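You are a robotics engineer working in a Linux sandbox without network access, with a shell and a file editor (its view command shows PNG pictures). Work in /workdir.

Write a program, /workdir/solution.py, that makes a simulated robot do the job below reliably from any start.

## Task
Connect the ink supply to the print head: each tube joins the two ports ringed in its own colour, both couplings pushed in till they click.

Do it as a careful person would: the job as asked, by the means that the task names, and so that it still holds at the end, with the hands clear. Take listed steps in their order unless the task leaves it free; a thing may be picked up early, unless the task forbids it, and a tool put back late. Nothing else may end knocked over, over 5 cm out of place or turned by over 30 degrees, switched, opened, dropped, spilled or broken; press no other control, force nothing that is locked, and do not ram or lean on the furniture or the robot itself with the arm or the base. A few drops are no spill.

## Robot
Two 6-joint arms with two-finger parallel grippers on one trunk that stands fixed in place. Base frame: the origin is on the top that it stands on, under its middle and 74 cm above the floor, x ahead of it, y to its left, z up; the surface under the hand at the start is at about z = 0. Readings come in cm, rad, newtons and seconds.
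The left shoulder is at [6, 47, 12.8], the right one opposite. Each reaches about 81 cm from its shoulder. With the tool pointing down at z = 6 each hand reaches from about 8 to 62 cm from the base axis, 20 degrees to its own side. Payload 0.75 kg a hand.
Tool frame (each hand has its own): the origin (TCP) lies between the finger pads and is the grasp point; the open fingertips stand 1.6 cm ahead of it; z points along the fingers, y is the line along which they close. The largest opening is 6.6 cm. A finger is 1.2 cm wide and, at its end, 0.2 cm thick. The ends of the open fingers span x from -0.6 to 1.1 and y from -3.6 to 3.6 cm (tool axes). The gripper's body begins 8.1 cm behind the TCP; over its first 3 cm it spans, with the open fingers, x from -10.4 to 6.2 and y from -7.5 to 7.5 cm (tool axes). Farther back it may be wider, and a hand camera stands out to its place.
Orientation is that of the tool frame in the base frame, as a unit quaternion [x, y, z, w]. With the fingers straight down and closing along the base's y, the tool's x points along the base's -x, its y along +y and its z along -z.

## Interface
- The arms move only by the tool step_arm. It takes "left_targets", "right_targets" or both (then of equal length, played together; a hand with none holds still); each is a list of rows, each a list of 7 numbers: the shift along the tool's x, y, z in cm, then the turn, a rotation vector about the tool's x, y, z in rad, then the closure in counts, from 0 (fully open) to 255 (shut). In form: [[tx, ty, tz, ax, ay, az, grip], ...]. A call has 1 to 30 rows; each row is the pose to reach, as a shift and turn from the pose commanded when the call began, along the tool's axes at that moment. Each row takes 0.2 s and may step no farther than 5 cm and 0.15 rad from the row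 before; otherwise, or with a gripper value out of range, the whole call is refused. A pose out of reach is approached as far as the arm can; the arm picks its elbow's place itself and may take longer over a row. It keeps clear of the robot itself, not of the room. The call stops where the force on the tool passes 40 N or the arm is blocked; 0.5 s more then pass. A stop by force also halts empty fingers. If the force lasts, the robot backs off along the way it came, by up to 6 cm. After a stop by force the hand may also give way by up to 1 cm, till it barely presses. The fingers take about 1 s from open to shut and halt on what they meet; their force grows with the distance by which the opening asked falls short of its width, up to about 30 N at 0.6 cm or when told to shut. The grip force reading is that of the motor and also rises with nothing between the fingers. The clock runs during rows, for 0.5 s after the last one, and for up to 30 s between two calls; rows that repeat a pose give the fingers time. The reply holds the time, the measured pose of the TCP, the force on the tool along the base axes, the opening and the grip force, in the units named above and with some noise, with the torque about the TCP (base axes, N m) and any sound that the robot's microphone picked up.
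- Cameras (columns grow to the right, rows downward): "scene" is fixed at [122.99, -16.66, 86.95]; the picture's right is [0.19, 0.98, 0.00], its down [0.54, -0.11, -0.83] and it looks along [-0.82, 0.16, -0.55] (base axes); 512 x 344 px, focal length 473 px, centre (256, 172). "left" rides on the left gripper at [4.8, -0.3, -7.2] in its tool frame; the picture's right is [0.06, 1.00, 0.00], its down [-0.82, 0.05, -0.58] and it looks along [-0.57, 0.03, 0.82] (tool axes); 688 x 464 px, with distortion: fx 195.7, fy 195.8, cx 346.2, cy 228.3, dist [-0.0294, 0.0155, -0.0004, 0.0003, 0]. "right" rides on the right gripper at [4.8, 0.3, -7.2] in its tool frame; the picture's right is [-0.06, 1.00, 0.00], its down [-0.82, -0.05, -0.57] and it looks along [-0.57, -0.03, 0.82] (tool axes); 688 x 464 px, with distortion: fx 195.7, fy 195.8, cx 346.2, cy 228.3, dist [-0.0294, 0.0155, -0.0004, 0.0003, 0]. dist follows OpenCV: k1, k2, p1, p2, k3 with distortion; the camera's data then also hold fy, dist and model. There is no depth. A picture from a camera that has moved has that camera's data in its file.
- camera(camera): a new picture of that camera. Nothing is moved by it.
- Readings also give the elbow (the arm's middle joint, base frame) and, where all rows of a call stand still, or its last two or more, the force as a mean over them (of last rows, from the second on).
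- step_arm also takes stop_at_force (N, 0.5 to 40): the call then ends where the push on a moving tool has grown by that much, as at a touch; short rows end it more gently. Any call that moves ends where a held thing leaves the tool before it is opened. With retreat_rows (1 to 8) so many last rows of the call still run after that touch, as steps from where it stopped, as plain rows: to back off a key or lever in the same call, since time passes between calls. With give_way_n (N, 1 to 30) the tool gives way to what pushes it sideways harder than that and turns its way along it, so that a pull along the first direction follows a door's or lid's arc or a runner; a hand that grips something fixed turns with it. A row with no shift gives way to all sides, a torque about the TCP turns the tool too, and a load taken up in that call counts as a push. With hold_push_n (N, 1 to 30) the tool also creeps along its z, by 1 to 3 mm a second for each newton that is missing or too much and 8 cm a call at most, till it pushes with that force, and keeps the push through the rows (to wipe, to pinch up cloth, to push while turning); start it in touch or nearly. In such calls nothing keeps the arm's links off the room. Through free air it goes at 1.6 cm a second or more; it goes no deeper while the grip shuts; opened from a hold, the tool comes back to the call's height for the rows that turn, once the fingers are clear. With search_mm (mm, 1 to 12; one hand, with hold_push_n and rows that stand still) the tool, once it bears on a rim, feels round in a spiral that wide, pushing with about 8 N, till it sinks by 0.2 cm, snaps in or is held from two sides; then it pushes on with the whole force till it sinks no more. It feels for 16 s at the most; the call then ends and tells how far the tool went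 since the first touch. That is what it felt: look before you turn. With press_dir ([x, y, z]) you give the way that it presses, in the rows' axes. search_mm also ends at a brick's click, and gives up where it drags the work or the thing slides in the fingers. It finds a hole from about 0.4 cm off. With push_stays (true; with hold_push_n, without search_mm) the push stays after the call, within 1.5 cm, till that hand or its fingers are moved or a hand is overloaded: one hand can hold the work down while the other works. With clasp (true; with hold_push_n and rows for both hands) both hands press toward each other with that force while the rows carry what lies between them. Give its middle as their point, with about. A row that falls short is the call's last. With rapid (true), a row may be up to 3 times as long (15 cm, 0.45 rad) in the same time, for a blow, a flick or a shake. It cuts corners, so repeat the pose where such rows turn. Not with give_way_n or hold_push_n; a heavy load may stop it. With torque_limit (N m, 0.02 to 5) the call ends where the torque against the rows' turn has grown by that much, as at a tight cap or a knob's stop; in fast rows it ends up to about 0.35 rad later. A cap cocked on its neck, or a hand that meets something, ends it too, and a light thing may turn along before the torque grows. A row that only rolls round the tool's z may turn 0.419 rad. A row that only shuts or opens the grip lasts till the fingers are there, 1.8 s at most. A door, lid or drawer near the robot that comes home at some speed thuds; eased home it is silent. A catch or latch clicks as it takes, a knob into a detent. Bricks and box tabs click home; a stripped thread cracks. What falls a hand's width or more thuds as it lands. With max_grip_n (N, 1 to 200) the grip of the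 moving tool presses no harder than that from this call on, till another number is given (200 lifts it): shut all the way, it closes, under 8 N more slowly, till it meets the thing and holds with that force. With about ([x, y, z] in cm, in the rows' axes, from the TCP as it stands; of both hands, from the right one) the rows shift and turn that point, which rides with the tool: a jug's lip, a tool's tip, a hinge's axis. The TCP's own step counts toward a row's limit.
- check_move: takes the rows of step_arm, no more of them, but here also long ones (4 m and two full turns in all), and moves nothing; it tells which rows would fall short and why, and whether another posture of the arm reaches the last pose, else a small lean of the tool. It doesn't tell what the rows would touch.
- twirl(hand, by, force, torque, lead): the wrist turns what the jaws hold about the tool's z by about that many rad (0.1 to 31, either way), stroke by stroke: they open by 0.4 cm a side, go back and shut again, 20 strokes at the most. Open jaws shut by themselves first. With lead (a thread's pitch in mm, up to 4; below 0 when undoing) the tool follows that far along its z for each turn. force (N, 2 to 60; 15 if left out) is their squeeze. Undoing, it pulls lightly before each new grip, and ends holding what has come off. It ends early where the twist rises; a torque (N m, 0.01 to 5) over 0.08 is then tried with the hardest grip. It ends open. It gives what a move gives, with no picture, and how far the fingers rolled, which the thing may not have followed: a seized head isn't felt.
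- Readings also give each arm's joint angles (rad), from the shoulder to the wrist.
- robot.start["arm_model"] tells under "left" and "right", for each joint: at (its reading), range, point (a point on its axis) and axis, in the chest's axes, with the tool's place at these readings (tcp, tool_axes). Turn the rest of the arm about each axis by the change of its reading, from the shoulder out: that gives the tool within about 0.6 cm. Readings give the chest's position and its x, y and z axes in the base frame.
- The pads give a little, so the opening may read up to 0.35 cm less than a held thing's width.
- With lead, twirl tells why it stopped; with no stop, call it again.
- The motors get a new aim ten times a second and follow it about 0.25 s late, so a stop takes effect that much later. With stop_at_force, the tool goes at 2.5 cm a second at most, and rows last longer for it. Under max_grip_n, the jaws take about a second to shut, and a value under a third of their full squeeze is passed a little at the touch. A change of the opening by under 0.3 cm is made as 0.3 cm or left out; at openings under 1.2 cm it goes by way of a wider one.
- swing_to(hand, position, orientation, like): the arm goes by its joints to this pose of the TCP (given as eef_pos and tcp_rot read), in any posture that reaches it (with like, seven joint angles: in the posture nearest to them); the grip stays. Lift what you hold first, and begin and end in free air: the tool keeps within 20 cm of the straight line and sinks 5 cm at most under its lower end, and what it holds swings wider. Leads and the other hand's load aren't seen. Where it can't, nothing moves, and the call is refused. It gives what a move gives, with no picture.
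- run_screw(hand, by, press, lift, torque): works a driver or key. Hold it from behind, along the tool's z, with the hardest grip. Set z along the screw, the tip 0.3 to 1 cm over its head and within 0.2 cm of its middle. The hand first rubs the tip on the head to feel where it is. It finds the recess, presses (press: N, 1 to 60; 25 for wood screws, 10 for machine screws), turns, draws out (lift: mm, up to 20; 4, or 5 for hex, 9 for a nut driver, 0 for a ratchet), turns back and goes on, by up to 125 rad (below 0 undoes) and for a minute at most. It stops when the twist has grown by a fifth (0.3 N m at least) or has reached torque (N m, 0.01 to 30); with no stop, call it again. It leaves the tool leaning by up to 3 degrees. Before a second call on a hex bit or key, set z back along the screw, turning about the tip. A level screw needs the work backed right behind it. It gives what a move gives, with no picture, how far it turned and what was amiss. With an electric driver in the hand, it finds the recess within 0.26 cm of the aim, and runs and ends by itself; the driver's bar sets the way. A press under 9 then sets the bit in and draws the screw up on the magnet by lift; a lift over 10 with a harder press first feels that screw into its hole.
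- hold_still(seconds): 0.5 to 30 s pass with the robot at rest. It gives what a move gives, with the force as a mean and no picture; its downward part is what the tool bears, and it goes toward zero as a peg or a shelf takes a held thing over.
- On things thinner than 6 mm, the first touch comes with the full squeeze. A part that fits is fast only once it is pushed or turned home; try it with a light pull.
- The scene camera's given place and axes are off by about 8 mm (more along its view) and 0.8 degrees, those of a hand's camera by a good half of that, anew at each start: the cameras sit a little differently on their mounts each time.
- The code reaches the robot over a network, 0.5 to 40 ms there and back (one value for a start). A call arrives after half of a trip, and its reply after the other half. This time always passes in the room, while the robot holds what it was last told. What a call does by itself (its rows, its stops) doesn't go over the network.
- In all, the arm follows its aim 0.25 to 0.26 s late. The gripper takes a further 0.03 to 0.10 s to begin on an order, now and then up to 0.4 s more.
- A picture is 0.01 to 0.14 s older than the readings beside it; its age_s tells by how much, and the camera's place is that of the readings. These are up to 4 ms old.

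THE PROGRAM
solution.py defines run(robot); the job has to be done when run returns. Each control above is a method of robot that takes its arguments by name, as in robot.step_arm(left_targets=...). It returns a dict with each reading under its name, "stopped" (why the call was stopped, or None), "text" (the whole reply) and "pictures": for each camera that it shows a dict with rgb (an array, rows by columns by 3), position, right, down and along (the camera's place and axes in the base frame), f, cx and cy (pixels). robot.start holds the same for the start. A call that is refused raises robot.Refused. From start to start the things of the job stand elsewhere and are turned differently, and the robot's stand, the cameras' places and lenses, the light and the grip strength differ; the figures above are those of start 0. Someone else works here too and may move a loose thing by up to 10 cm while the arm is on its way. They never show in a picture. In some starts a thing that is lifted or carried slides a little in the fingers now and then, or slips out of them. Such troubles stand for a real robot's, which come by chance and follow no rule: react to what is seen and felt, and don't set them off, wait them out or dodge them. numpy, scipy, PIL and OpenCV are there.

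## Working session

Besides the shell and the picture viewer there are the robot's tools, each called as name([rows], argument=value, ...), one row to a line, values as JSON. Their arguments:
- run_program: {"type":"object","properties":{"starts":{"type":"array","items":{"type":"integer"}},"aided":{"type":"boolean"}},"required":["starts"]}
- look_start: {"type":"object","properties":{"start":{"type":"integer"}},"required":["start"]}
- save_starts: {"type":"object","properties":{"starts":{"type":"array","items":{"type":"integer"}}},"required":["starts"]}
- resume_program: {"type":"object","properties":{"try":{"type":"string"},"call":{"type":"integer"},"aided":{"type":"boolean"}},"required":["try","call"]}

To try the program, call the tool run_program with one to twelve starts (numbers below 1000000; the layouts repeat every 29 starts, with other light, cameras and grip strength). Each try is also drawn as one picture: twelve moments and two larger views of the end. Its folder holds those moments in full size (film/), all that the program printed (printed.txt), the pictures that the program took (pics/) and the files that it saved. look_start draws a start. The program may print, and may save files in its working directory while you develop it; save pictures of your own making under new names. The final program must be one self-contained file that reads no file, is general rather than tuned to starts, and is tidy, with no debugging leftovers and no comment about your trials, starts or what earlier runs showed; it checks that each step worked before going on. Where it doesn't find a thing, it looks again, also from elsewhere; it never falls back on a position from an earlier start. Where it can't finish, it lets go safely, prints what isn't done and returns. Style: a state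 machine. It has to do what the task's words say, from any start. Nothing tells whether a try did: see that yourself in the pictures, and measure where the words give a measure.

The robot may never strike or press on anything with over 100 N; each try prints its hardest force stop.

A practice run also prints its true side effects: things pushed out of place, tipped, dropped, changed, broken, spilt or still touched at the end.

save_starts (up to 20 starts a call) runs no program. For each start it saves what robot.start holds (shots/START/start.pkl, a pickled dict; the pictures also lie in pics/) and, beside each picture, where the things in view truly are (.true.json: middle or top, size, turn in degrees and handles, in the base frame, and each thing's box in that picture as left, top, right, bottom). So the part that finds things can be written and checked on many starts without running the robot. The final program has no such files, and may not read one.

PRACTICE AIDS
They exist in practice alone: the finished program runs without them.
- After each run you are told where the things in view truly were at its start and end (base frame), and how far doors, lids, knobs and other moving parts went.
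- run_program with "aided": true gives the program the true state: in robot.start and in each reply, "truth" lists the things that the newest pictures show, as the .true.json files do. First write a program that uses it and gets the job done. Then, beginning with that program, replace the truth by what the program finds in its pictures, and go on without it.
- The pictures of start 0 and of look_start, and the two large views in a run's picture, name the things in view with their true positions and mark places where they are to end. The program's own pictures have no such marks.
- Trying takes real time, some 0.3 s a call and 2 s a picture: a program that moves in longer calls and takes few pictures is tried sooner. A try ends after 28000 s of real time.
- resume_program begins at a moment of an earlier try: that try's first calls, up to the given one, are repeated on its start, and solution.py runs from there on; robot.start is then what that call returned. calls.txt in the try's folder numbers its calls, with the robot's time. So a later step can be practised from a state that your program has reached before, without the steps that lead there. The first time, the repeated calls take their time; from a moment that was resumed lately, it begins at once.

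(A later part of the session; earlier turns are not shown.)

run_program(starts=[3018,3022,3024,3026,3027,3029,3030,3033,3035,3037,3038,3039])

```text
start 3018: the program ran to its end; ended at 1371 s after 1053 calls; force stops 0; side effects: none; picture: runs/030_start3018/film.png
truly, at the start (base frame, cm): yellow ink tube middle [37.3, 11.7, 0.3]; yellow coupling middle [46.9, -12.6, 0.7], turned 21.0 degrees; yellow coupling middle [32.4, 37.0, 0.7], turned 178.0 degrees; black ink tube middle [39.7, 5.8, 0.4]; black coupling middle [37.6, -20.2, 0.7], turned 180.0 degrees; black coupling middle [39.3, 31.8, 0.7], turned 13.0 degrees; green ink tube middle [37.6, 2.1, 0.3]; green coupling middle [41.2, -22.7, 0.7], turned 167.0 degrees; green coupling middle [33.7, 26.9, 0.7], turned 48.0 degrees; pink ink tube middle [25.2, -7.9, 0.4]; pink coupling middle [30.2, -33.6, 0.7], turned 8.0 degrees; white ink tube middle [25.4, 9.9, 0.4]; white coupling middle [23.9, -16.1, 0.7], turned 152.0 degrees; white coupling middle [24.0, 36.2, 0.7], turned 3.0 degrees; blue ink tube middle [21.4, 0.5, 0.3]; blue coupling middle [21.1, -25.6, 0.7], turned 5.0 degrees
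truly, at the end (base frame, cm): yellow ink tube middle [26.6, 5.0, 2.8]; yellow coupling middle [17.2, -14.2, 4.0], turned 92.0 degrees; yellow coupling middle [17.2, 24.5, 4.0], turned 89.0 degrees; black ink tube middle [26.6, -9.6, 2.2]; black coupling middle [17.3, -27.7, 3.9], turned -105.0 degrees; black coupling middle [17.2, 9.3, 4.0], turned -90.0 degrees; green ink tube middle [29.6, 7.9, 2.0]; green coupling middle [17.2, -5.3, 4.0], turned -123.0 degrees; green coupling middle [17.2, 20.7, 4.0], turned 87.0 degrees; pink ink tube middle [25.9, -9.5, 2.5]; pink coupling middle [17.2, -18.8, 4.0], turned -92.0 degrees; pink coupling middle [17.3, 5.4, 4.0], turned 94.0 degrees; white ink tube middle [29.9, 2.1, 1.6]; white coupling middle [17.2, -9.8, 4.0], turned 91.0 degrees; white coupling middle [17.2, 13.1, 4.0], turned 88.0 degrees; blue ink tube middle [25.9, -3.9, 2.3]
calls 1053 sim 1371.1 real 2355 cpu 33

start 3022: the program ran to its end; ended at 932 s after 722 calls; force stops 0; side effects: none; picture: runs/030_start3022/film.png
truly, at the start (base frame, cm): yellow ink tube middle [33.0, 12.0, 0.4]; yellow coupling middle [29.3, -13.9, 0.8], turned 151.0 degrees; yellow coupling middle [33.7, 38.2, 0.7], turned 4.0 degrees; black ink tube middle [38.1, 3.7, 0.3]; black coupling middle [38.5, -22.5, 0.7], turned -179.0 degrees; black coupling middle [37.9, 30.0, 0.7], turned 0.0 degrees; green ink tube middle [21.4, 13.3, 0.3]; green coupling middle [21.2, -12.9, 0.7], turned 180.0 degrees; green coupling middle [21.7, 39.6, 0.7], turned 180.0 degrees; pink ink tube middle [29.4, -4.6, 0.4]; pink coupling middle [33.1, -30.2, 0.7], turned 179.0 degrees; pink coupling middle [29.3, 20.8, 0.7], turned -14.0 degrees; white ink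 tube middle [27.9, 4.8, 0.3]; white coupling middle [25.8, -21.3, 0.7], turned -16.0 degrees; white coupling middle [29.0, 31.1, 0.7], turned 176.0 degrees; blue ink tube middle [25.3, -4.2, 0.4]
truly, at the end (base frame, cm): yellow ink tube middle [26.5, 5.0, 2.9]; yellow coupling middle [17.2, -14.2, 4.0], turned 90.0 degrees; yellow coupling middle [17.2, 24.5, 4.0], turned 89.0 degrees; black ink tube middle [27.2, -9.3, 2.7]; black coupling middle [17.2, -27.8, 4.0], turned -45.0 degrees; black coupling middle [17.2, 9.3, 4.0], turned 93.0 degrees; green ink tube middle [29.3, 6.4, 1.6]; green coupling middle [17.2, -5.3, 4.0], turned 90.0 degrees; green coupling middle [17.2, 20.7, 4.0], turned 89.0 degrees; pink ink tube middle [29.7, -6.5, 1.8]; pink coupling middle [17.2, -18.8, 4.0], turned 113.0 degrees; pink coupling middle [17.2, 5.5, 4.0], turned 94.0 degrees; white ink tube middle [29.7, 1.1, 1.7]; white coupling middle [17.2, -9.8, 4.0], turned 90.0 degrees; white coupling middle [17.2, 13.1, 4.0], turned 88.0 degrees; blue ink tube middle [25.8, -3.5, 2.3]
calls 722 sim 932.3 real 1521 cpu 18

start 3024: the program ran to its end; ended at 772 s after 585 calls; force stops 0; side effects: none; picture: runs/030_start3024/film.png
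truly, at the start (base frame, cm): yellow ink tube middle [41.9, 5.9, 0.3]; yellow coupling middle [41.6, -20.4, 0.7], turned 180.0 degrees; yellow coupling middle [42.1, 32.1, 0.7], turned 0.0 degrees; black ink tube middle [33.9, -5.7, 0.4]; black coupling middle [30.4, -31.4, 0.7], turned -176.0 degrees; black coupling middle [40.6, 19.6, 0.7], turned -11.0 degrees; green ink tube middle [33.8, 14.6, 0.4]; green coupling middle [30.5, -11.3, 0.7], turned 165.0 degrees; green coupling middle [35.2, 40.8, 0.7], turned -3.0 degrees; pink ink tube middle [33.7, 0.3, 0.3]; pink coupling middle [37.7, -25.6, 0.7], turned 2.0 degrees; pink coupling middle [30.2, 26.2, 0.7], turned -175.0 degrees; white ink tube middle [27.1, 10.8, 0.3]; white coupling middle [29.1, -15.4, 0.7], turned -4.0 degrees; white coupling middle [25.1, 37.0, 0.7], turned 4.0 degrees; blue ink tube middle [22.6, 3.6, 0.3]
truly, at the end (base frame, cm): yellow ink tube middle [26.6, 10.0, 2.8]; yellow coupling middle [17.2, -9.3, 4.0], turned 62.0 degrees; yellow coupling middle [17.2, 29.5, 4.0], turned 92.0 degrees; black ink tube middle [27.1, -4.1, 2.3]; black coupling middle [17.2, -22.8, 4.0], turned 67.0 degrees; black coupling middle [17.2, 14.3, 4.0], turned -90.0 degrees; green ink tube middle [29.5, 12.3, 1.8]; green coupling middle [17.2, -0.3, 4.0], turned -89.0 degrees; green coupling middle [17.2, 25.7, 4.0], turned -90.0 degrees; pink ink tube middle [29.7, -2.4, 1.8]; pink coupling middle [17.2, -13.8, 4.0], turned -91.0 degrees; pink coupling middle [17.2, 10.5, 4.0], turned 93.0 degrees; white ink tube middle [29.8, 6.3, 1.6]; white coupling middle [17.2, -4.8, 4.0], turned -106.0 degrees; white coupling middle [17.2, 18.1, 4.0], turned 89.0 degrees; blue ink tube middle [25.3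, 1.8, 1.7]
calls 585 sim 772.0 real 1188 cpu 18

start 3026: the program ran to its end; ended at 738 s after 559 calls; force stops 0; side effects: none; picture: runs/030_start3026/film.png
truly, at the start (base frame, cm): yellow ink tube middle [41.0, 13.3, 0.3]; yellow coupling middle [43.4, -12.9, 0.7], turned -174.0 degrees; yellow coupling middle [38.6, 39.5, 0.7], turned 6.0 degrees; black ink tube middle [31.2, -9.9, 0.4]; black coupling middle [30.6, -35.2, 0.7], turned 169.0 degrees; black coupling middle [20.6, 12.4, 0.7], turned 53.0 degrees; green ink tube middle [32.3, 8.6, 0.4]; green coupling middle [38.8, -16.2, 0.7], turned -159.0 degrees; green coupling middle [30.1, 34.6, 0.7], turned 10.0 degrees; pink ink tube middle [36.4, -1.5, 0.3]; pink coupling middle [36.2, -27.8, 0.7], turned -178.0 degrees; pink coupling middle [37.9, 24.6, 0.7], turned -3.0 degrees; white ink tube middle [27.0, 4.2, 0.5]; white coupling middle [17.3, -19.9, 0.7], turned 139.0 degrees; white coupling middle [34.8, 29.2, 0.7], turned -9.0 degrees; blue ink tube middle [22.4, -5.1, 0.3]
truly, at the end (base frame, cm): yellow ink tube middle [26.6, 5.1, 3.3]; yellow coupling middle [17.2, -14.3, 4.0], turned 78.0 degrees; yellow coupling middle [17.2, 24.5, 4.0], turned 92.0 degrees; black ink tube middle [27.2, -9.1, 2.0]; black coupling middle [17.2, -27.7, 4.0], turned 92.0 degrees; black coupling middle [17.4, 9.3, 4.0], turned 89.0 degrees; green ink tube middle [29.3, 8.6, 2.2]; green coupling middle [17.2, -5.3, 4.0], turned -90.0 degrees; green coupling middle [17.2, 20.7, 4.0], turned -90.0 degrees; pink ink tube middle [29.7, -6.8, 1.9]; pink coupling middle [17.2, -18.8, 4.0], turned 81.0 degrees; pink coupling middle [17.2, 5.5, 4.0], turned 102.0 degrees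; white ink tube middle [29.7, 1.9, 1.7]; white coupling middle [17.2, -9.8, 4.0], turned 90.0 degrees; white coupling middle [17.2, 13.1, 4.0], turned 90.0 degrees; blue ink tube middle [25.4, -3.2, 1.7]
calls 559 sim 738.2 real 1110 cpu 17

start 3027: the program ran to its end; ended at 660 s after 507 calls; force stops 0; side effects: none; picture: runs/030_start3027/film.png
truly, at the start (base frame, cm): yellow ink tube middle [42.1, -1.0, 0.3]; yellow coupling middle [42.2, -27.2, 0.7], turned -180.0 degrees; yellow coupling middle [42.2, 25.3, 0.7], turned 0.0 degrees; black ink tube middle [38.0, -2.1, 0.3]; black coupling middle [37.9, -28.4, 0.7], turned 180.0 degrees; black coupling middle [38.3, 24.2, 0.7], turned -1.0 degrees; green ink tube middle [35.8, 10.9, 0.3]; green coupling middle [34.8, -15.3, 0.7], turned 178.0 degrees; green coupling middle [36.7, 37.2, 0.7], turned 179.0 degrees; pink ink tube middle [30.8, 4.7, 0.3]; pink coupling middle [30.6, -21.6, 0.7], turned 0.0 degrees; pink coupling middle [30.8, 30.9, 0.7], turned 180.0 degrees; white ink tube middle [21.2, 10.8, 0.3]; white coupling middle [22.5, -15.4, 0.7], turned -164.0 degrees; white coupling middle [19.9, 37.1, 0.7], turned 2.0 degrees; blue ink tube middle [25.4, -1.7, 0.3]
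truly, at the end (base frame, cm): yellow ink tube middle [26.6, 5.0, 3.0]; yellow coupling middle [17.2, -14.3, 4.0], turned 99.0 degrees; yellow coupling middle [17.2, 24.5, 4.0], turned 91.0 degrees; black ink tube middle [27.2, -9.1, 2.5]; black coupling middle [17.2, -27.8, 4.0], turned 92.0 degrees; black coupling middle [17.2, 9.3, 4.0], turned 102.0 degrees; green ink tube middle [29.6, 7.4, 1.9]; green coupling middle [17.2, -5.3, 4.0], turned 95.0 degrees; green coupling middle [17.2, 20.7, 4.0], turned 92.0 degrees; pink ink tube middle [29.7, -6.3, 1.7]; pink coupling middle [17.2, -18.8, 4.0], turned 100.0 degrees; pink coupling middle [17.2, 5.5, 4.0], turned 40.0 degrees; white ink tube middle [29.9, 1.7, 1.7]; white coupling middle [17.2, -9.8, 4.0], turned 91.0 degrees; white coupling middle [17.3, 13.1, 4.0], turned 101.0 degrees; blue ink tube middle [25.4, -3.3, 1.7]
calls 507 sim 659.8 real 984 cpu 14

start 3029: the program ran to its end; ended at 715 s after 551 calls; force stops 0; side effects: none; picture: runs/030_start3029/film.png
truly, at the start (base frame, cm): yellow ink tube middle [42.3, 4.5, 0.3]; yellow coupling middle [41.1, -21.7, 0.7], turned 177.0 degrees; yellow coupling middle [43.6, 30.8, 0.7], turned -3.0 degrees; black ink tube middle [36.5, -8.3, 0.3]; black coupling middle [35.2, -34.5, 0.7], turned 177.0 degrees; black coupling middle [37.8, 18.0, 0.7], turned -3.0 degrees; green ink tube middle [32.6, 8.3, 0.3]; green coupling middle [33.5, -17.9, 0.7], turned -178.0 degrees; green coupling middle [31.7, 34.6, 0.7], turned -177.0 degrees; pink ink tube middle [20.6, 8.6, 0.3]; pink coupling middle [19.2, -17.7, 0.7], turned -3.0 degrees; pink coupling middle [22.0, 34.8, 0.7], turned 177.0 degrees; white ink tube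 middle [25.3, -1.1, 0.4]; white coupling middle [20.1, -26.8, 0.7], turned -11.0 degrees; white coupling middle [31.0, 24.4, 0.7], turned 169.0 degrees; blue ink tube middle [27.2, 2.4, 0.3]
truly, at the end (base frame, cm): yellow ink tube middle [26.5, 5.0, 2.9]; yellow coupling middle [17.2, -14.3, 4.0], turned -50.0 degrees; yellow coupling middle [17.2, 24.5, 4.0], turned 90.0 degrees; black ink tube middle [27.2, -9.1, 2.5]; black coupling middle [17.2, -27.8, 4.0], turned 90.0 degrees; black coupling middle [17.2, 9.3, 4.0], turned 87.0 degrees; green ink tube middle [29.5, 7.4, 1.8]; green coupling middle [17.2, -5.3, 4.0], turned -99.0 degrees; green coupling middle [17.2, 20.7, 4.0], turned 94.0 degrees; pink ink tube middle [29.7, -6.1, 1.6]; pink coupling middle [17.2, -18.8, 4.0], turned 90.0 degrees; pink coupling middle [17.2, 5.5, 4.0], turned 90.0 degrees; white ink tube middle [29.8, 1.6, 1.7]; white coupling middle [17.2, -9.8, 4.0], turned -95.0 degrees; white coupling middle [17.2, 13.1, 4.0], turned 88.0 degrees; blue ink tube middle [25.4, -3.2, 1.7]
calls 551 sim 714.7 real 1103 cpu 16

start 3030: the program ran to its end; ended at 615 s after 476 calls; force stops 0; side effects: none; picture: runs/030_start3030/film.png
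truly, at the start (base frame, cm): yellow ink tube middle [40.9, 3.4, 0.3]; yellow coupling middle [42.9, -22.8, 0.7], turned -175.0 degrees; yellow coupling middle [38.6, 29.6, 0.7], turned 9.0 degrees; black ink tube middle [37.0, -4.6, 0.3]; black coupling middle [36.0, -30.9, 0.7], turned 177.0 degrees; black coupling middle [35.3, 21.5, 0.7], turned 12.0 degrees; green ink tube middle [32.7, 13.3, 0.3]; green coupling middle [32.8, -12.8, 0.7], turned 175.0 degrees; green coupling middle [29.9, 39.4, 0.7], turned 7.0 degrees; pink ink tube middle [30.3, -4.6, 0.3]; pink coupling middle [30.2, -30.9, 0.7], turned 0.0 degrees; pink coupling middle [30.4, 21.6, 0.7], turned 180.0 degrees; white ink tube middle [20.0, 9.1, 0.3]; white coupling middle [20.7, -17.2, 0.7], turned -165.0 degrees; white coupling middle [19.2, 35.4, 0.7], turned 1.0 degrees; blue ink tube middle [27.2, 2.3, 0.3]
truly, at the end (base frame, cm): yellow ink tube middle [26.6, 4.9, 2.9]; yellow coupling middle [17.2, -14.3, 4.0], turned 89.0 degrees; yellow coupling middle [17.2, 24.5, 4.0], turned 92.0 degrees; black ink tube middle [27.2, -9.1, 2.5]; black coupling middle [17.2, -27.8, 4.0], turned 91.0 degrees; black coupling middle [17.2, 9.3, 4.0], turned 87.0 degrees; green ink tube middle [29.6, 7.4, 1.8]; green coupling middle [17.2, -5.3, 4.0], turned 106.0 degrees; green coupling middle [17.2, 20.7, 4.0], turned 89.0 degrees; pink ink tube middle [29.7, -6.4, 1.7]; pink coupling middle [17.2, -18.8, 4.0], turned 90.0 degrees; pink coupling middle [17.2, 5.5, 4.0], turned -84.0 degrees; white ink tube middle [29.8, 1.3, 1.6]; white coupling middle [17.2, -9.8, 4.0], turned 91.0 degrees; white coupling middle [17.2, 13.1, 4.0], turned 89.0 degrees; blue ink tube middle [25.4, -3.3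, 1.7]
calls 476 sim 615.4 real 972 cpu 13

start 3033: the program ran to its end; ended at 1314 s after 989 calls; force stops 1, the hardest at 40 N; side effects: none; picture: runs/030_start3033/film.png
truly, at the start (base frame, cm): yellow ink tube middle [40.9, 4.4, 0.3]; yellow coupling middle [43.7, -21.8, 0.7], turned -174.0 degrees; yellow coupling middle [38.1, 30.5, 0.7], turned 6.0 degrees; black ink tube middle [36.0, -5.4, 0.3]; black coupling middle [34.8, -31.7, 0.7], turned 176.0 degrees; black coupling middle [37.3, 20.8, 0.7], turned -3.0 degrees; green ink tube middle [34.4, 2.1, 0.3]; green coupling middle [34.1, -24.2, 0.7], turned 178.0 degrees; green coupling middle [34.7, 28.4, 0.7], turned 0.0 degrees; pink ink tube middle [23.4, -9.4, 0.3]; pink coupling middle [24.5, -35.7, 0.7], turned 0.0 degrees; pink coupling middle [22.4, 16.9, 0.7], turned -178.0 degrees; white ink tube middle [18.1, 8.9, 0.3]; white coupling middle [20.4, -17.3, 0.7], turned -162.0 degrees; white coupling middle [15.7, 35.0, 0.7], turned 5.0 degrees; blue ink tube middle [26.6, 0.6, 0.4]
truly, at the end (base frame, cm): yellow ink tube middle [26.4, 5.2, 2.7]; yellow coupling middle [17.2, -14.2, 4.0], turned 84.0 degrees; yellow coupling middle [17.2, 24.5, 4.0], turned 89.0 degrees; black ink tube middle [27.2, -8.9, 2.6]; black coupling middle [17.2, -27.7, 4.0], turned -119.0 degrees; black coupling middle [17.3, 9.3, 4.1], turned -105.0 degrees; green ink tube middle [29.6, 7.4, 1.8]; green coupling middle [17.3, -5.3, 4.0], turned 88.0 degrees; green coupling middle [17.2, 20.7, 4.0], turned 82.0 degrees; pink ink tube middle [29.7, -6.6, 1.6]; pink coupling middle [17.2, -18.8, 4.0], turned -92.0 degrees; pink coupling middle [17.3, 5.5, 4.0], turned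 86.0 degrees; white ink tube middle [29.7, 1.4, 1.5]; white coupling middle [17.2, -9.8, 4.0], turned -91.0 degrees; white coupling middle [17.2, 13.1, 4.0], turned -88.0 degrees; blue ink tube middle [25.3, -2.3, 1.6]
calls 989 sim 1314.0 real 2290 cpu 27

start 3035: the program ran to its end; ended at 605 s after 464 calls; force stops 0; side effects: none; picture: runs/030_start3035/film.png
truly, at the start (base frame, cm): yellow ink tube middle [41.7, 2.2, 0.3]; yellow coupling middle [41.6, -24.1, 0.7], turned 180.0 degrees; yellow coupling middle [42.0, 28.5, 0.7], turned -1.0 degrees; black ink tube middle [37.4, 0.8, 0.3]; black coupling middle [38.1, -25.5, 0.7], turned -178.0 degrees; black coupling middle [36.8, 27.1, 0.7], turned 1.0 degrees; green ink tube middle [34.3, 9.3, 0.3]; green coupling middle [34.1, -17.0, 0.7], turned 180.0 degrees; green coupling middle [34.4, 35.5, 0.7], turned -180.0 degrees; pink ink tube middle [28.0, -4.8, 0.3]; pink coupling middle [25.0, -30.9, 0.7], turned -7.0 degrees; pink coupling middle [30.9, 21.3, 0.7], turned 174.0 degrees; white ink tube middle [19.6, 11.6, 0.3]; white coupling middle [19.4, -14.7, 0.7], turned -167.0 degrees; white coupling middle [19.7, 37.9, 0.7], turned -1.0 degrees; blue ink tube middle [25.3, 8.7, 0.3]
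truly, at the end (base frame, cm): yellow ink tube middle [26.5, 9.9, 2.9]; yellow coupling middle [17.2, -9.3, 4.0], turned -92.0 degrees; yellow coupling middle [17.2, 29.5, 4.0], turned 90.0 degrees; black ink tube middle [27.1, -4.1, 2.5]; black coupling middle [17.2, -22.8, 4.0], turned 90.0 degrees; black coupling middle [17.2, 14.3, 4.0], turned 82.0 degrees; green ink tube middle [29.6, 12.3, 1.8]; green coupling middle [17.2, -0.3, 4.0], turned -98.0 degrees; green coupling middle [17.2, 25.7, 4.0], turned 89.0 degrees; pink ink tube middle [29.6, -1.6, 1.6]; pink coupling middle [17.2, -13.8, 4.0], turned 143.0 degrees; pink coupling middle [17.2, 10.5, 4.0], turned -89.0 degrees; white ink tube middle [29.8, 6.4, 1.6]; white coupling middle [17.2, -4.8, 4.0], turned 93.0 degrees; white coupling middle [17.3, 18.1, 4.0], turned -86.0 degrees; blue ink tube middle [25.5, 1.7, 1.6]
calls 464 sim 605.1 real 928 cpu 13

start 3037: the program ran to its end; ended at 663 s after 523 calls; force stops 0; side effects: none; picture: runs/030_start3037/film.png
truly, at the start (base frame, cm): yellow ink tube middle [44.3, 0.0, 0.3]; yellow coupling middle [44.2, -26.3, 0.7], turned 180.0 degrees; yellow coupling middle [44.5, 26.2, 0.7], turned 0.0 degrees; black ink tube middle [39.9, -4.4, 0.3]; black coupling middle [40.4, -30.7, 0.7], turned -179.0 degrees; black coupling middle [39.4, 21.9, 0.7], turned 1.0 degrees; green ink tube middle [30.0, 10.1, 0.5]; green coupling middle [34.9, -15.7, 0.7], turned -177.0 degrees; green coupling middle [24.5, 35.7, 0.7], turned 10.0 degrees; pink ink tube middle [29.5, -10.7, 0.3]; pink coupling middle [29.4, -37.0, 0.7], turned -1.0 degrees; pink coupling middle [30.4, 15.5, 0.7], turned 178.0 degrees; white ink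 tube middle [35.6, 10.3, 0.3]; white coupling middle [28.8, -14.8, 1.2], turned -148.0 degrees; white coupling middle [39.0, 36.3, 0.7], turned -8.0 degrees; blue ink tube middle [25.0, -4.0, 0.3]
truly, at the end (base frame, cm): yellow ink tube middle [26.6, 5.0, 2.9]; yellow coupling middle [17.2, -14.3, 4.0], turned 94.0 degrees; yellow coupling middle [17.2, 24.5, 4.0], turned 90.0 degrees; black ink tube middle [27.1, -9.1, 2.5]; black coupling middle [17.2, -27.8, 4.0], turned 92.0 degrees; black coupling middle [17.2, 9.3, 4.0], turned -85.0 degrees; green ink tube middle [29.5, 7.7, 1.6]; green coupling middle [17.2, -5.3, 4.0], turned -91.0 degrees; green coupling middle [17.2, 20.7, 4.0], turned -89.0 degrees; pink ink tube middle [29.1, -4.4, 1.7]; pink coupling middle [17.2, -18.8, 4.0], turned -109.0 degrees; pink coupling middle [17.2, 5.5, 4.0], turned -88.0 degrees; white ink tube middle [29.7, 1.6, 1.8]; white coupling middle [17.2, -9.8, 4.0], turned 93.0 degrees; white coupling middle [17.2, 13.1, 4.0], turned 90.0 degrees; blue ink tube middle [25.5, -3.2, 1.7]
calls 523 sim 662.6 real 1030 cpu 15

start 3038: the program ran to its end; ended at 654 s after 496 calls; force stops 0; side effects: none; picture: runs/030_start3038/film.png
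truly, at the start (base frame, cm): yellow ink tube middle [44.0, -1.0, 0.3]; yellow coupling middle [43.8, -27.3, 0.7], turned 180.0 degrees; yellow coupling middle [44.4, 25.3, 0.7], turned -1.0 degrees; black ink tube middle [40.1, -2.5, 0.4]; black coupling middle [37.4, -27.8, 0.7], turned 157.0 degrees; black coupling middle [35.3, 22.9, 0.7], turned 16.0 degrees; green ink tube middle [34.9, 4.8, 0.3]; green coupling middle [37.7, -19.5, 0.7], turned 33.0 degrees; green coupling middle [39.3, 30.1, 0.7], turned 0.0 degrees; pink ink tube middle [30.7, -2.0, 0.3]; pink coupling middle [33.2, -28.1, 0.7], turned 7.0 degrees; pink coupling middle [29.7, 24.2, 0.7], turned -177.0 degrees; white ink tube middle [20.5, 8.0, 0.3]; white coupling middle [23.6, -17.8, 0.7], turned 112.0 degrees; white coupling middle [20.3, 34.3, 0.7], turned 1.0 degrees; blue ink tube middle [22.3, -6.6, 0.3]
truly, at the end (base frame, cm): yellow ink tube middle [26.6, 4.9, 2.9]; yellow coupling middle [17.2, -14.2, 4.0], turned 10.0 degrees; yellow coupling middle [17.2, 24.5, 4.0], turned 93.0 degrees; black ink tube middle [27.2, -9.3, 2.5]; black coupling middle [17.2, -27.8, 4.0], turned 90.0 degrees; black coupling middle [17.2, 9.3, 4.1], turned 91.0 degrees; green ink tube middle [29.6, 7.9, 1.8]; green coupling middle [17.2, -5.3, 4.0], turned 86.0 degrees; green coupling middle [17.2, 20.7, 4.0], turned 92.0 degrees; pink ink tube middle [29.7, -6.3, 1.7]; pink coupling middle [17.2, -18.8, 4.0], turned 95.0 degrees; pink coupling middle [17.2, 5.5, 4.0], turned -85.0 degrees; white ink tube middle [29.8, 1.1, 1.6]; white coupling middle [17.2, -9.8, 4.0], turned 91.0 degrees; white coupling middle [17.2, 13.1, 4.0], turned 87.0 degrees; blue ink tube middle [25.5, -3.2,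 1.7]
calls 496 sim 654.2 real 1010 cpu 14

start 3039: the program ran to its end; ended at 679 s after 521 calls; force stops 0; side effects: none; picture: runs/030_start3039/film.png
truly, at the start (base frame, cm): yellow ink tube middle [43.7, 8.3, 0.3]; yellow coupling middle [43.9, -18.0, 0.7], turned -180.0 degrees; yellow coupling middle [43.7, 34.5, 0.7], turned 0.0 degrees; black ink tube middle [40.2, -1.5, 0.3]; black coupling middle [41.6, -27.8, 0.7], turned -177.0 degrees; black coupling middle [39.0, 24.7, 0.7], turned 3.0 degrees; green ink tube middle [34.9, 7.0, 0.3]; green coupling middle [34.0, -19.2, 0.7], turned 178.0 degrees; green coupling middle [35.9, 33.3, 0.7], turned 179.0 degrees; pink ink tube middle [27.9, -10.9, 0.3]; pink coupling middle [24.8, -37.0, 0.7], turned -7.0 degrees; pink coupling middle [30.3, 15.2, 0.7], turned 175.0 degrees; white ink tube middle [24.5, 7.0, 0.3]; white coupling middle [23.6, -18.9, 0.7], turned 167.0 degrees; white coupling middle [22.6, 33.1, 0.7], turned 179.0 degrees; blue ink tube middle [27.2, 10.5, 0.4]
truly, at the end (base frame, cm): yellow ink tube middle [26.6, 5.0, 2.9]; yellow coupling middle [17.2, -14.3, 4.0], turned -103.0 degrees; yellow coupling middle [17.2, 24.5, 4.0], turned 93.0 degrees; black ink tube middle [27.2, -9.2, 2.5]; black coupling middle [17.2, -27.8, 4.0], turned 94.0 degrees; black coupling middle [17.2, 9.3, 4.0], turned 87.0 degrees; green ink tube middle [29.6, 7.4, 1.8]; green coupling middle [17.2, -5.3, 4.0], turned 119.0 degrees; green coupling middle [17.2, 20.7, 4.0], turned 89.0 degrees; pink ink tube middle [29.7, -6.3, 1.6]; pink coupling middle [17.2, -18.8, 4.0], turned 92.0 degrees; pink coupling middle [17.2, 5.5, 4.0], turned -83.0 degrees; white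 ink tube middle [29.8, 1.6, 1.6]; white coupling middle [17.2, -9.8, 4.0], turned 91.0 degrees; white coupling middle [17.2, 13.1, 4.0], turned -65.0 degrees; blue ink tube middle [25.4, -3.2, 1.6]
calls 521 sim 679.0 real 1001 cpu 16
```

```bash
cd /workdir && grep -l "Not done" runs/030_*/printed.txt; for r in 3018 3022 3024 3026 3027 3029 3030 3033 3035 3037 3038 3039; do echo -n "$r: "; tail -n 2 runs/030_start$r/printed.txt | cut -c1-150 | tr '\n' '|'; echo; done; cat dev/odd.sh; dev/odd.sh 030_start3033 | cut -c1-200 | head -120
```

```text
3018: calls 1053 sim 1371.1 real 2355 cpu 33|
3022: calls 722 sim 932.3 real 1521 cpu 18|
3024: calls 585 sim 772.0 real 1188 cpu 18|
3026: calls 559 sim 738.2 real 1110 cpu 17|
3027: calls 507 sim 659.8 real 984 cpu 14|
3029: calls 551 sim 714.7 real 1103 cpu 16|
3030: calls 476 sim 615.4 real 972 cpu 13|
3033: calls 989 sim 1314.0 real 2290 cpu 27|
3035: calls 464 sim 605.1 real 928 cpu 13|
3037: calls 523 sim 662.6 real 1030 cpu 15|
3038: calls 496 sim 654.2 real 1010 cpu 14|
3039: calls 521 sim 679.0 real 1001 cpu 16|
#!/bin/bash
# only the lines that are not a clean pick-and-click or a clean shift
python3 /workdir/dev/notes.py $1 $2 $3 | sed 's/ pull[0-9.]*//; s/>pick/P/' | grep -vE '^\[[0-9 ]+\] [LR]-[a-z]+( -?[0-9]+,-?[0-9]+,h[0-9]+)?( P( c0\.0[0-9])? took\([-0-9.,]*\) sight( z[0-9.]+ t[0-9]+)? \| 1[234]:[0-9.]+\* OK|( P c[0-9.]+)? >shift( c[0-9.]+)?( \[[-0-9 ]+\] (True)?)? to [-0-9,h/.]+ took\([-0-9.]*,1\.2[0-9]\))?$'
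===== 030_start3033
[147 200] L-white 17,25,h103 >shift >tug at 18,20,h108 to 30,30,h71/1.7 took(-0.28,0.30)
[210 285] R-white 27,-29,h263 P took(0.35,1.26) >shift c0.03 to 32,-26,h-77/0.9 took(-0.00,1.26)
[285 387] L-pink 30,26,h93 P took(0.52,1.22) >shift to 24,23,h119/0.5 took(0.09,1.26)
[308 416] L-pink 24,24,h116 P took(-0.07,1.26) sight | 6:0.27 8:0.44 10:0.49 12:0.51 14:0.53 13:0.60 13:0.93* OK
[364 489] R-blue 40,-23,h327 P took(0.15,1.26) sight | 6:0.19 8:0.20 10:0.21 12:0.22 14:0.22 >back_out sight | 6:0.24 8:0.25 10:0.24 12:0.24 14:0.25 >back_out sight | 6:0.09 o0.08 6:0.09 o0.28 6:0.32 
[428 571] R-blue 31,-28,h243 P took(-0.19,1.26) sight | 6:0.32 8:0.43 10:0.43 12:0.47 14:0.81 13:1.28 13:1.25 14:1.28 17:1.29 >back_out >lay_back to 27,-27,h-131/0.1
[517 685] L-black 37,15,h91 P c0.06 >shift
[529 700] L-black 37,15,h91 P c0.05 >shift >tug at 25,7,h63 c0.38 c0.23
[547 722] L-black 37,15,h92 P c0.06 >shift >tug at 25,5,h54 c0.26 c0.24 haul 38,-1,h90 took(0.50,0.33)
[571 758] L-black 39,5,h102 >shift >tug
[581 772] L-black 39,5,h101 >shift
[591 785] L-black 39,5,h280 P >tug
[605 803] L-black 39,5,h101 >shift
[641 851] R-green 40,-24,h277 P c0.03 took(-0.12,1.26) sight | 6:-0.08 o0.06 6:0.07 o0.08 6:0.15 8:0.16 10:0.16 12:0.18 14:0.25 13:0.39 13:0.36 14:0.38 17:0.34! >back_out sight | 6:-0.05 o-0.06 6:-0.0
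[764 1013] R-green 39,-20,h270 P took(-0.05,1.26) sight | 6:0.08 o0.09 6:0.09 o0.09 6:0.09 8:0.10 10:0.27 12:0.29 14:0.35 13:0.48 13:0.49 14:0.71 17:0.76! >back_out sight | 6:-0.24 o-0.26 6:-0.26 o-0.
[895 1186] L-black 39,12,h76 P took(0.10,1.26) sight | 6:-0.11 o0.15 6:0.18 8:0.26 10:0.30 12:0.33 14:0.34 13:0.51 13:0.50 14:1.10 17:1.05! >back_out >lay_back to 41,10,h58/1.9
[934 1244] L-black 41,12,h72 P took(-0.04,1.26) sight | 6:0.19 8:0.21 10:0.22 12:0.24 14:0.27 >back_out sight | 6:0.20 8:0.38 10:0.41 12:0.42 14:0.43 13:0.76 13:0.89* OK >check_ports {{}} >check_ports
```

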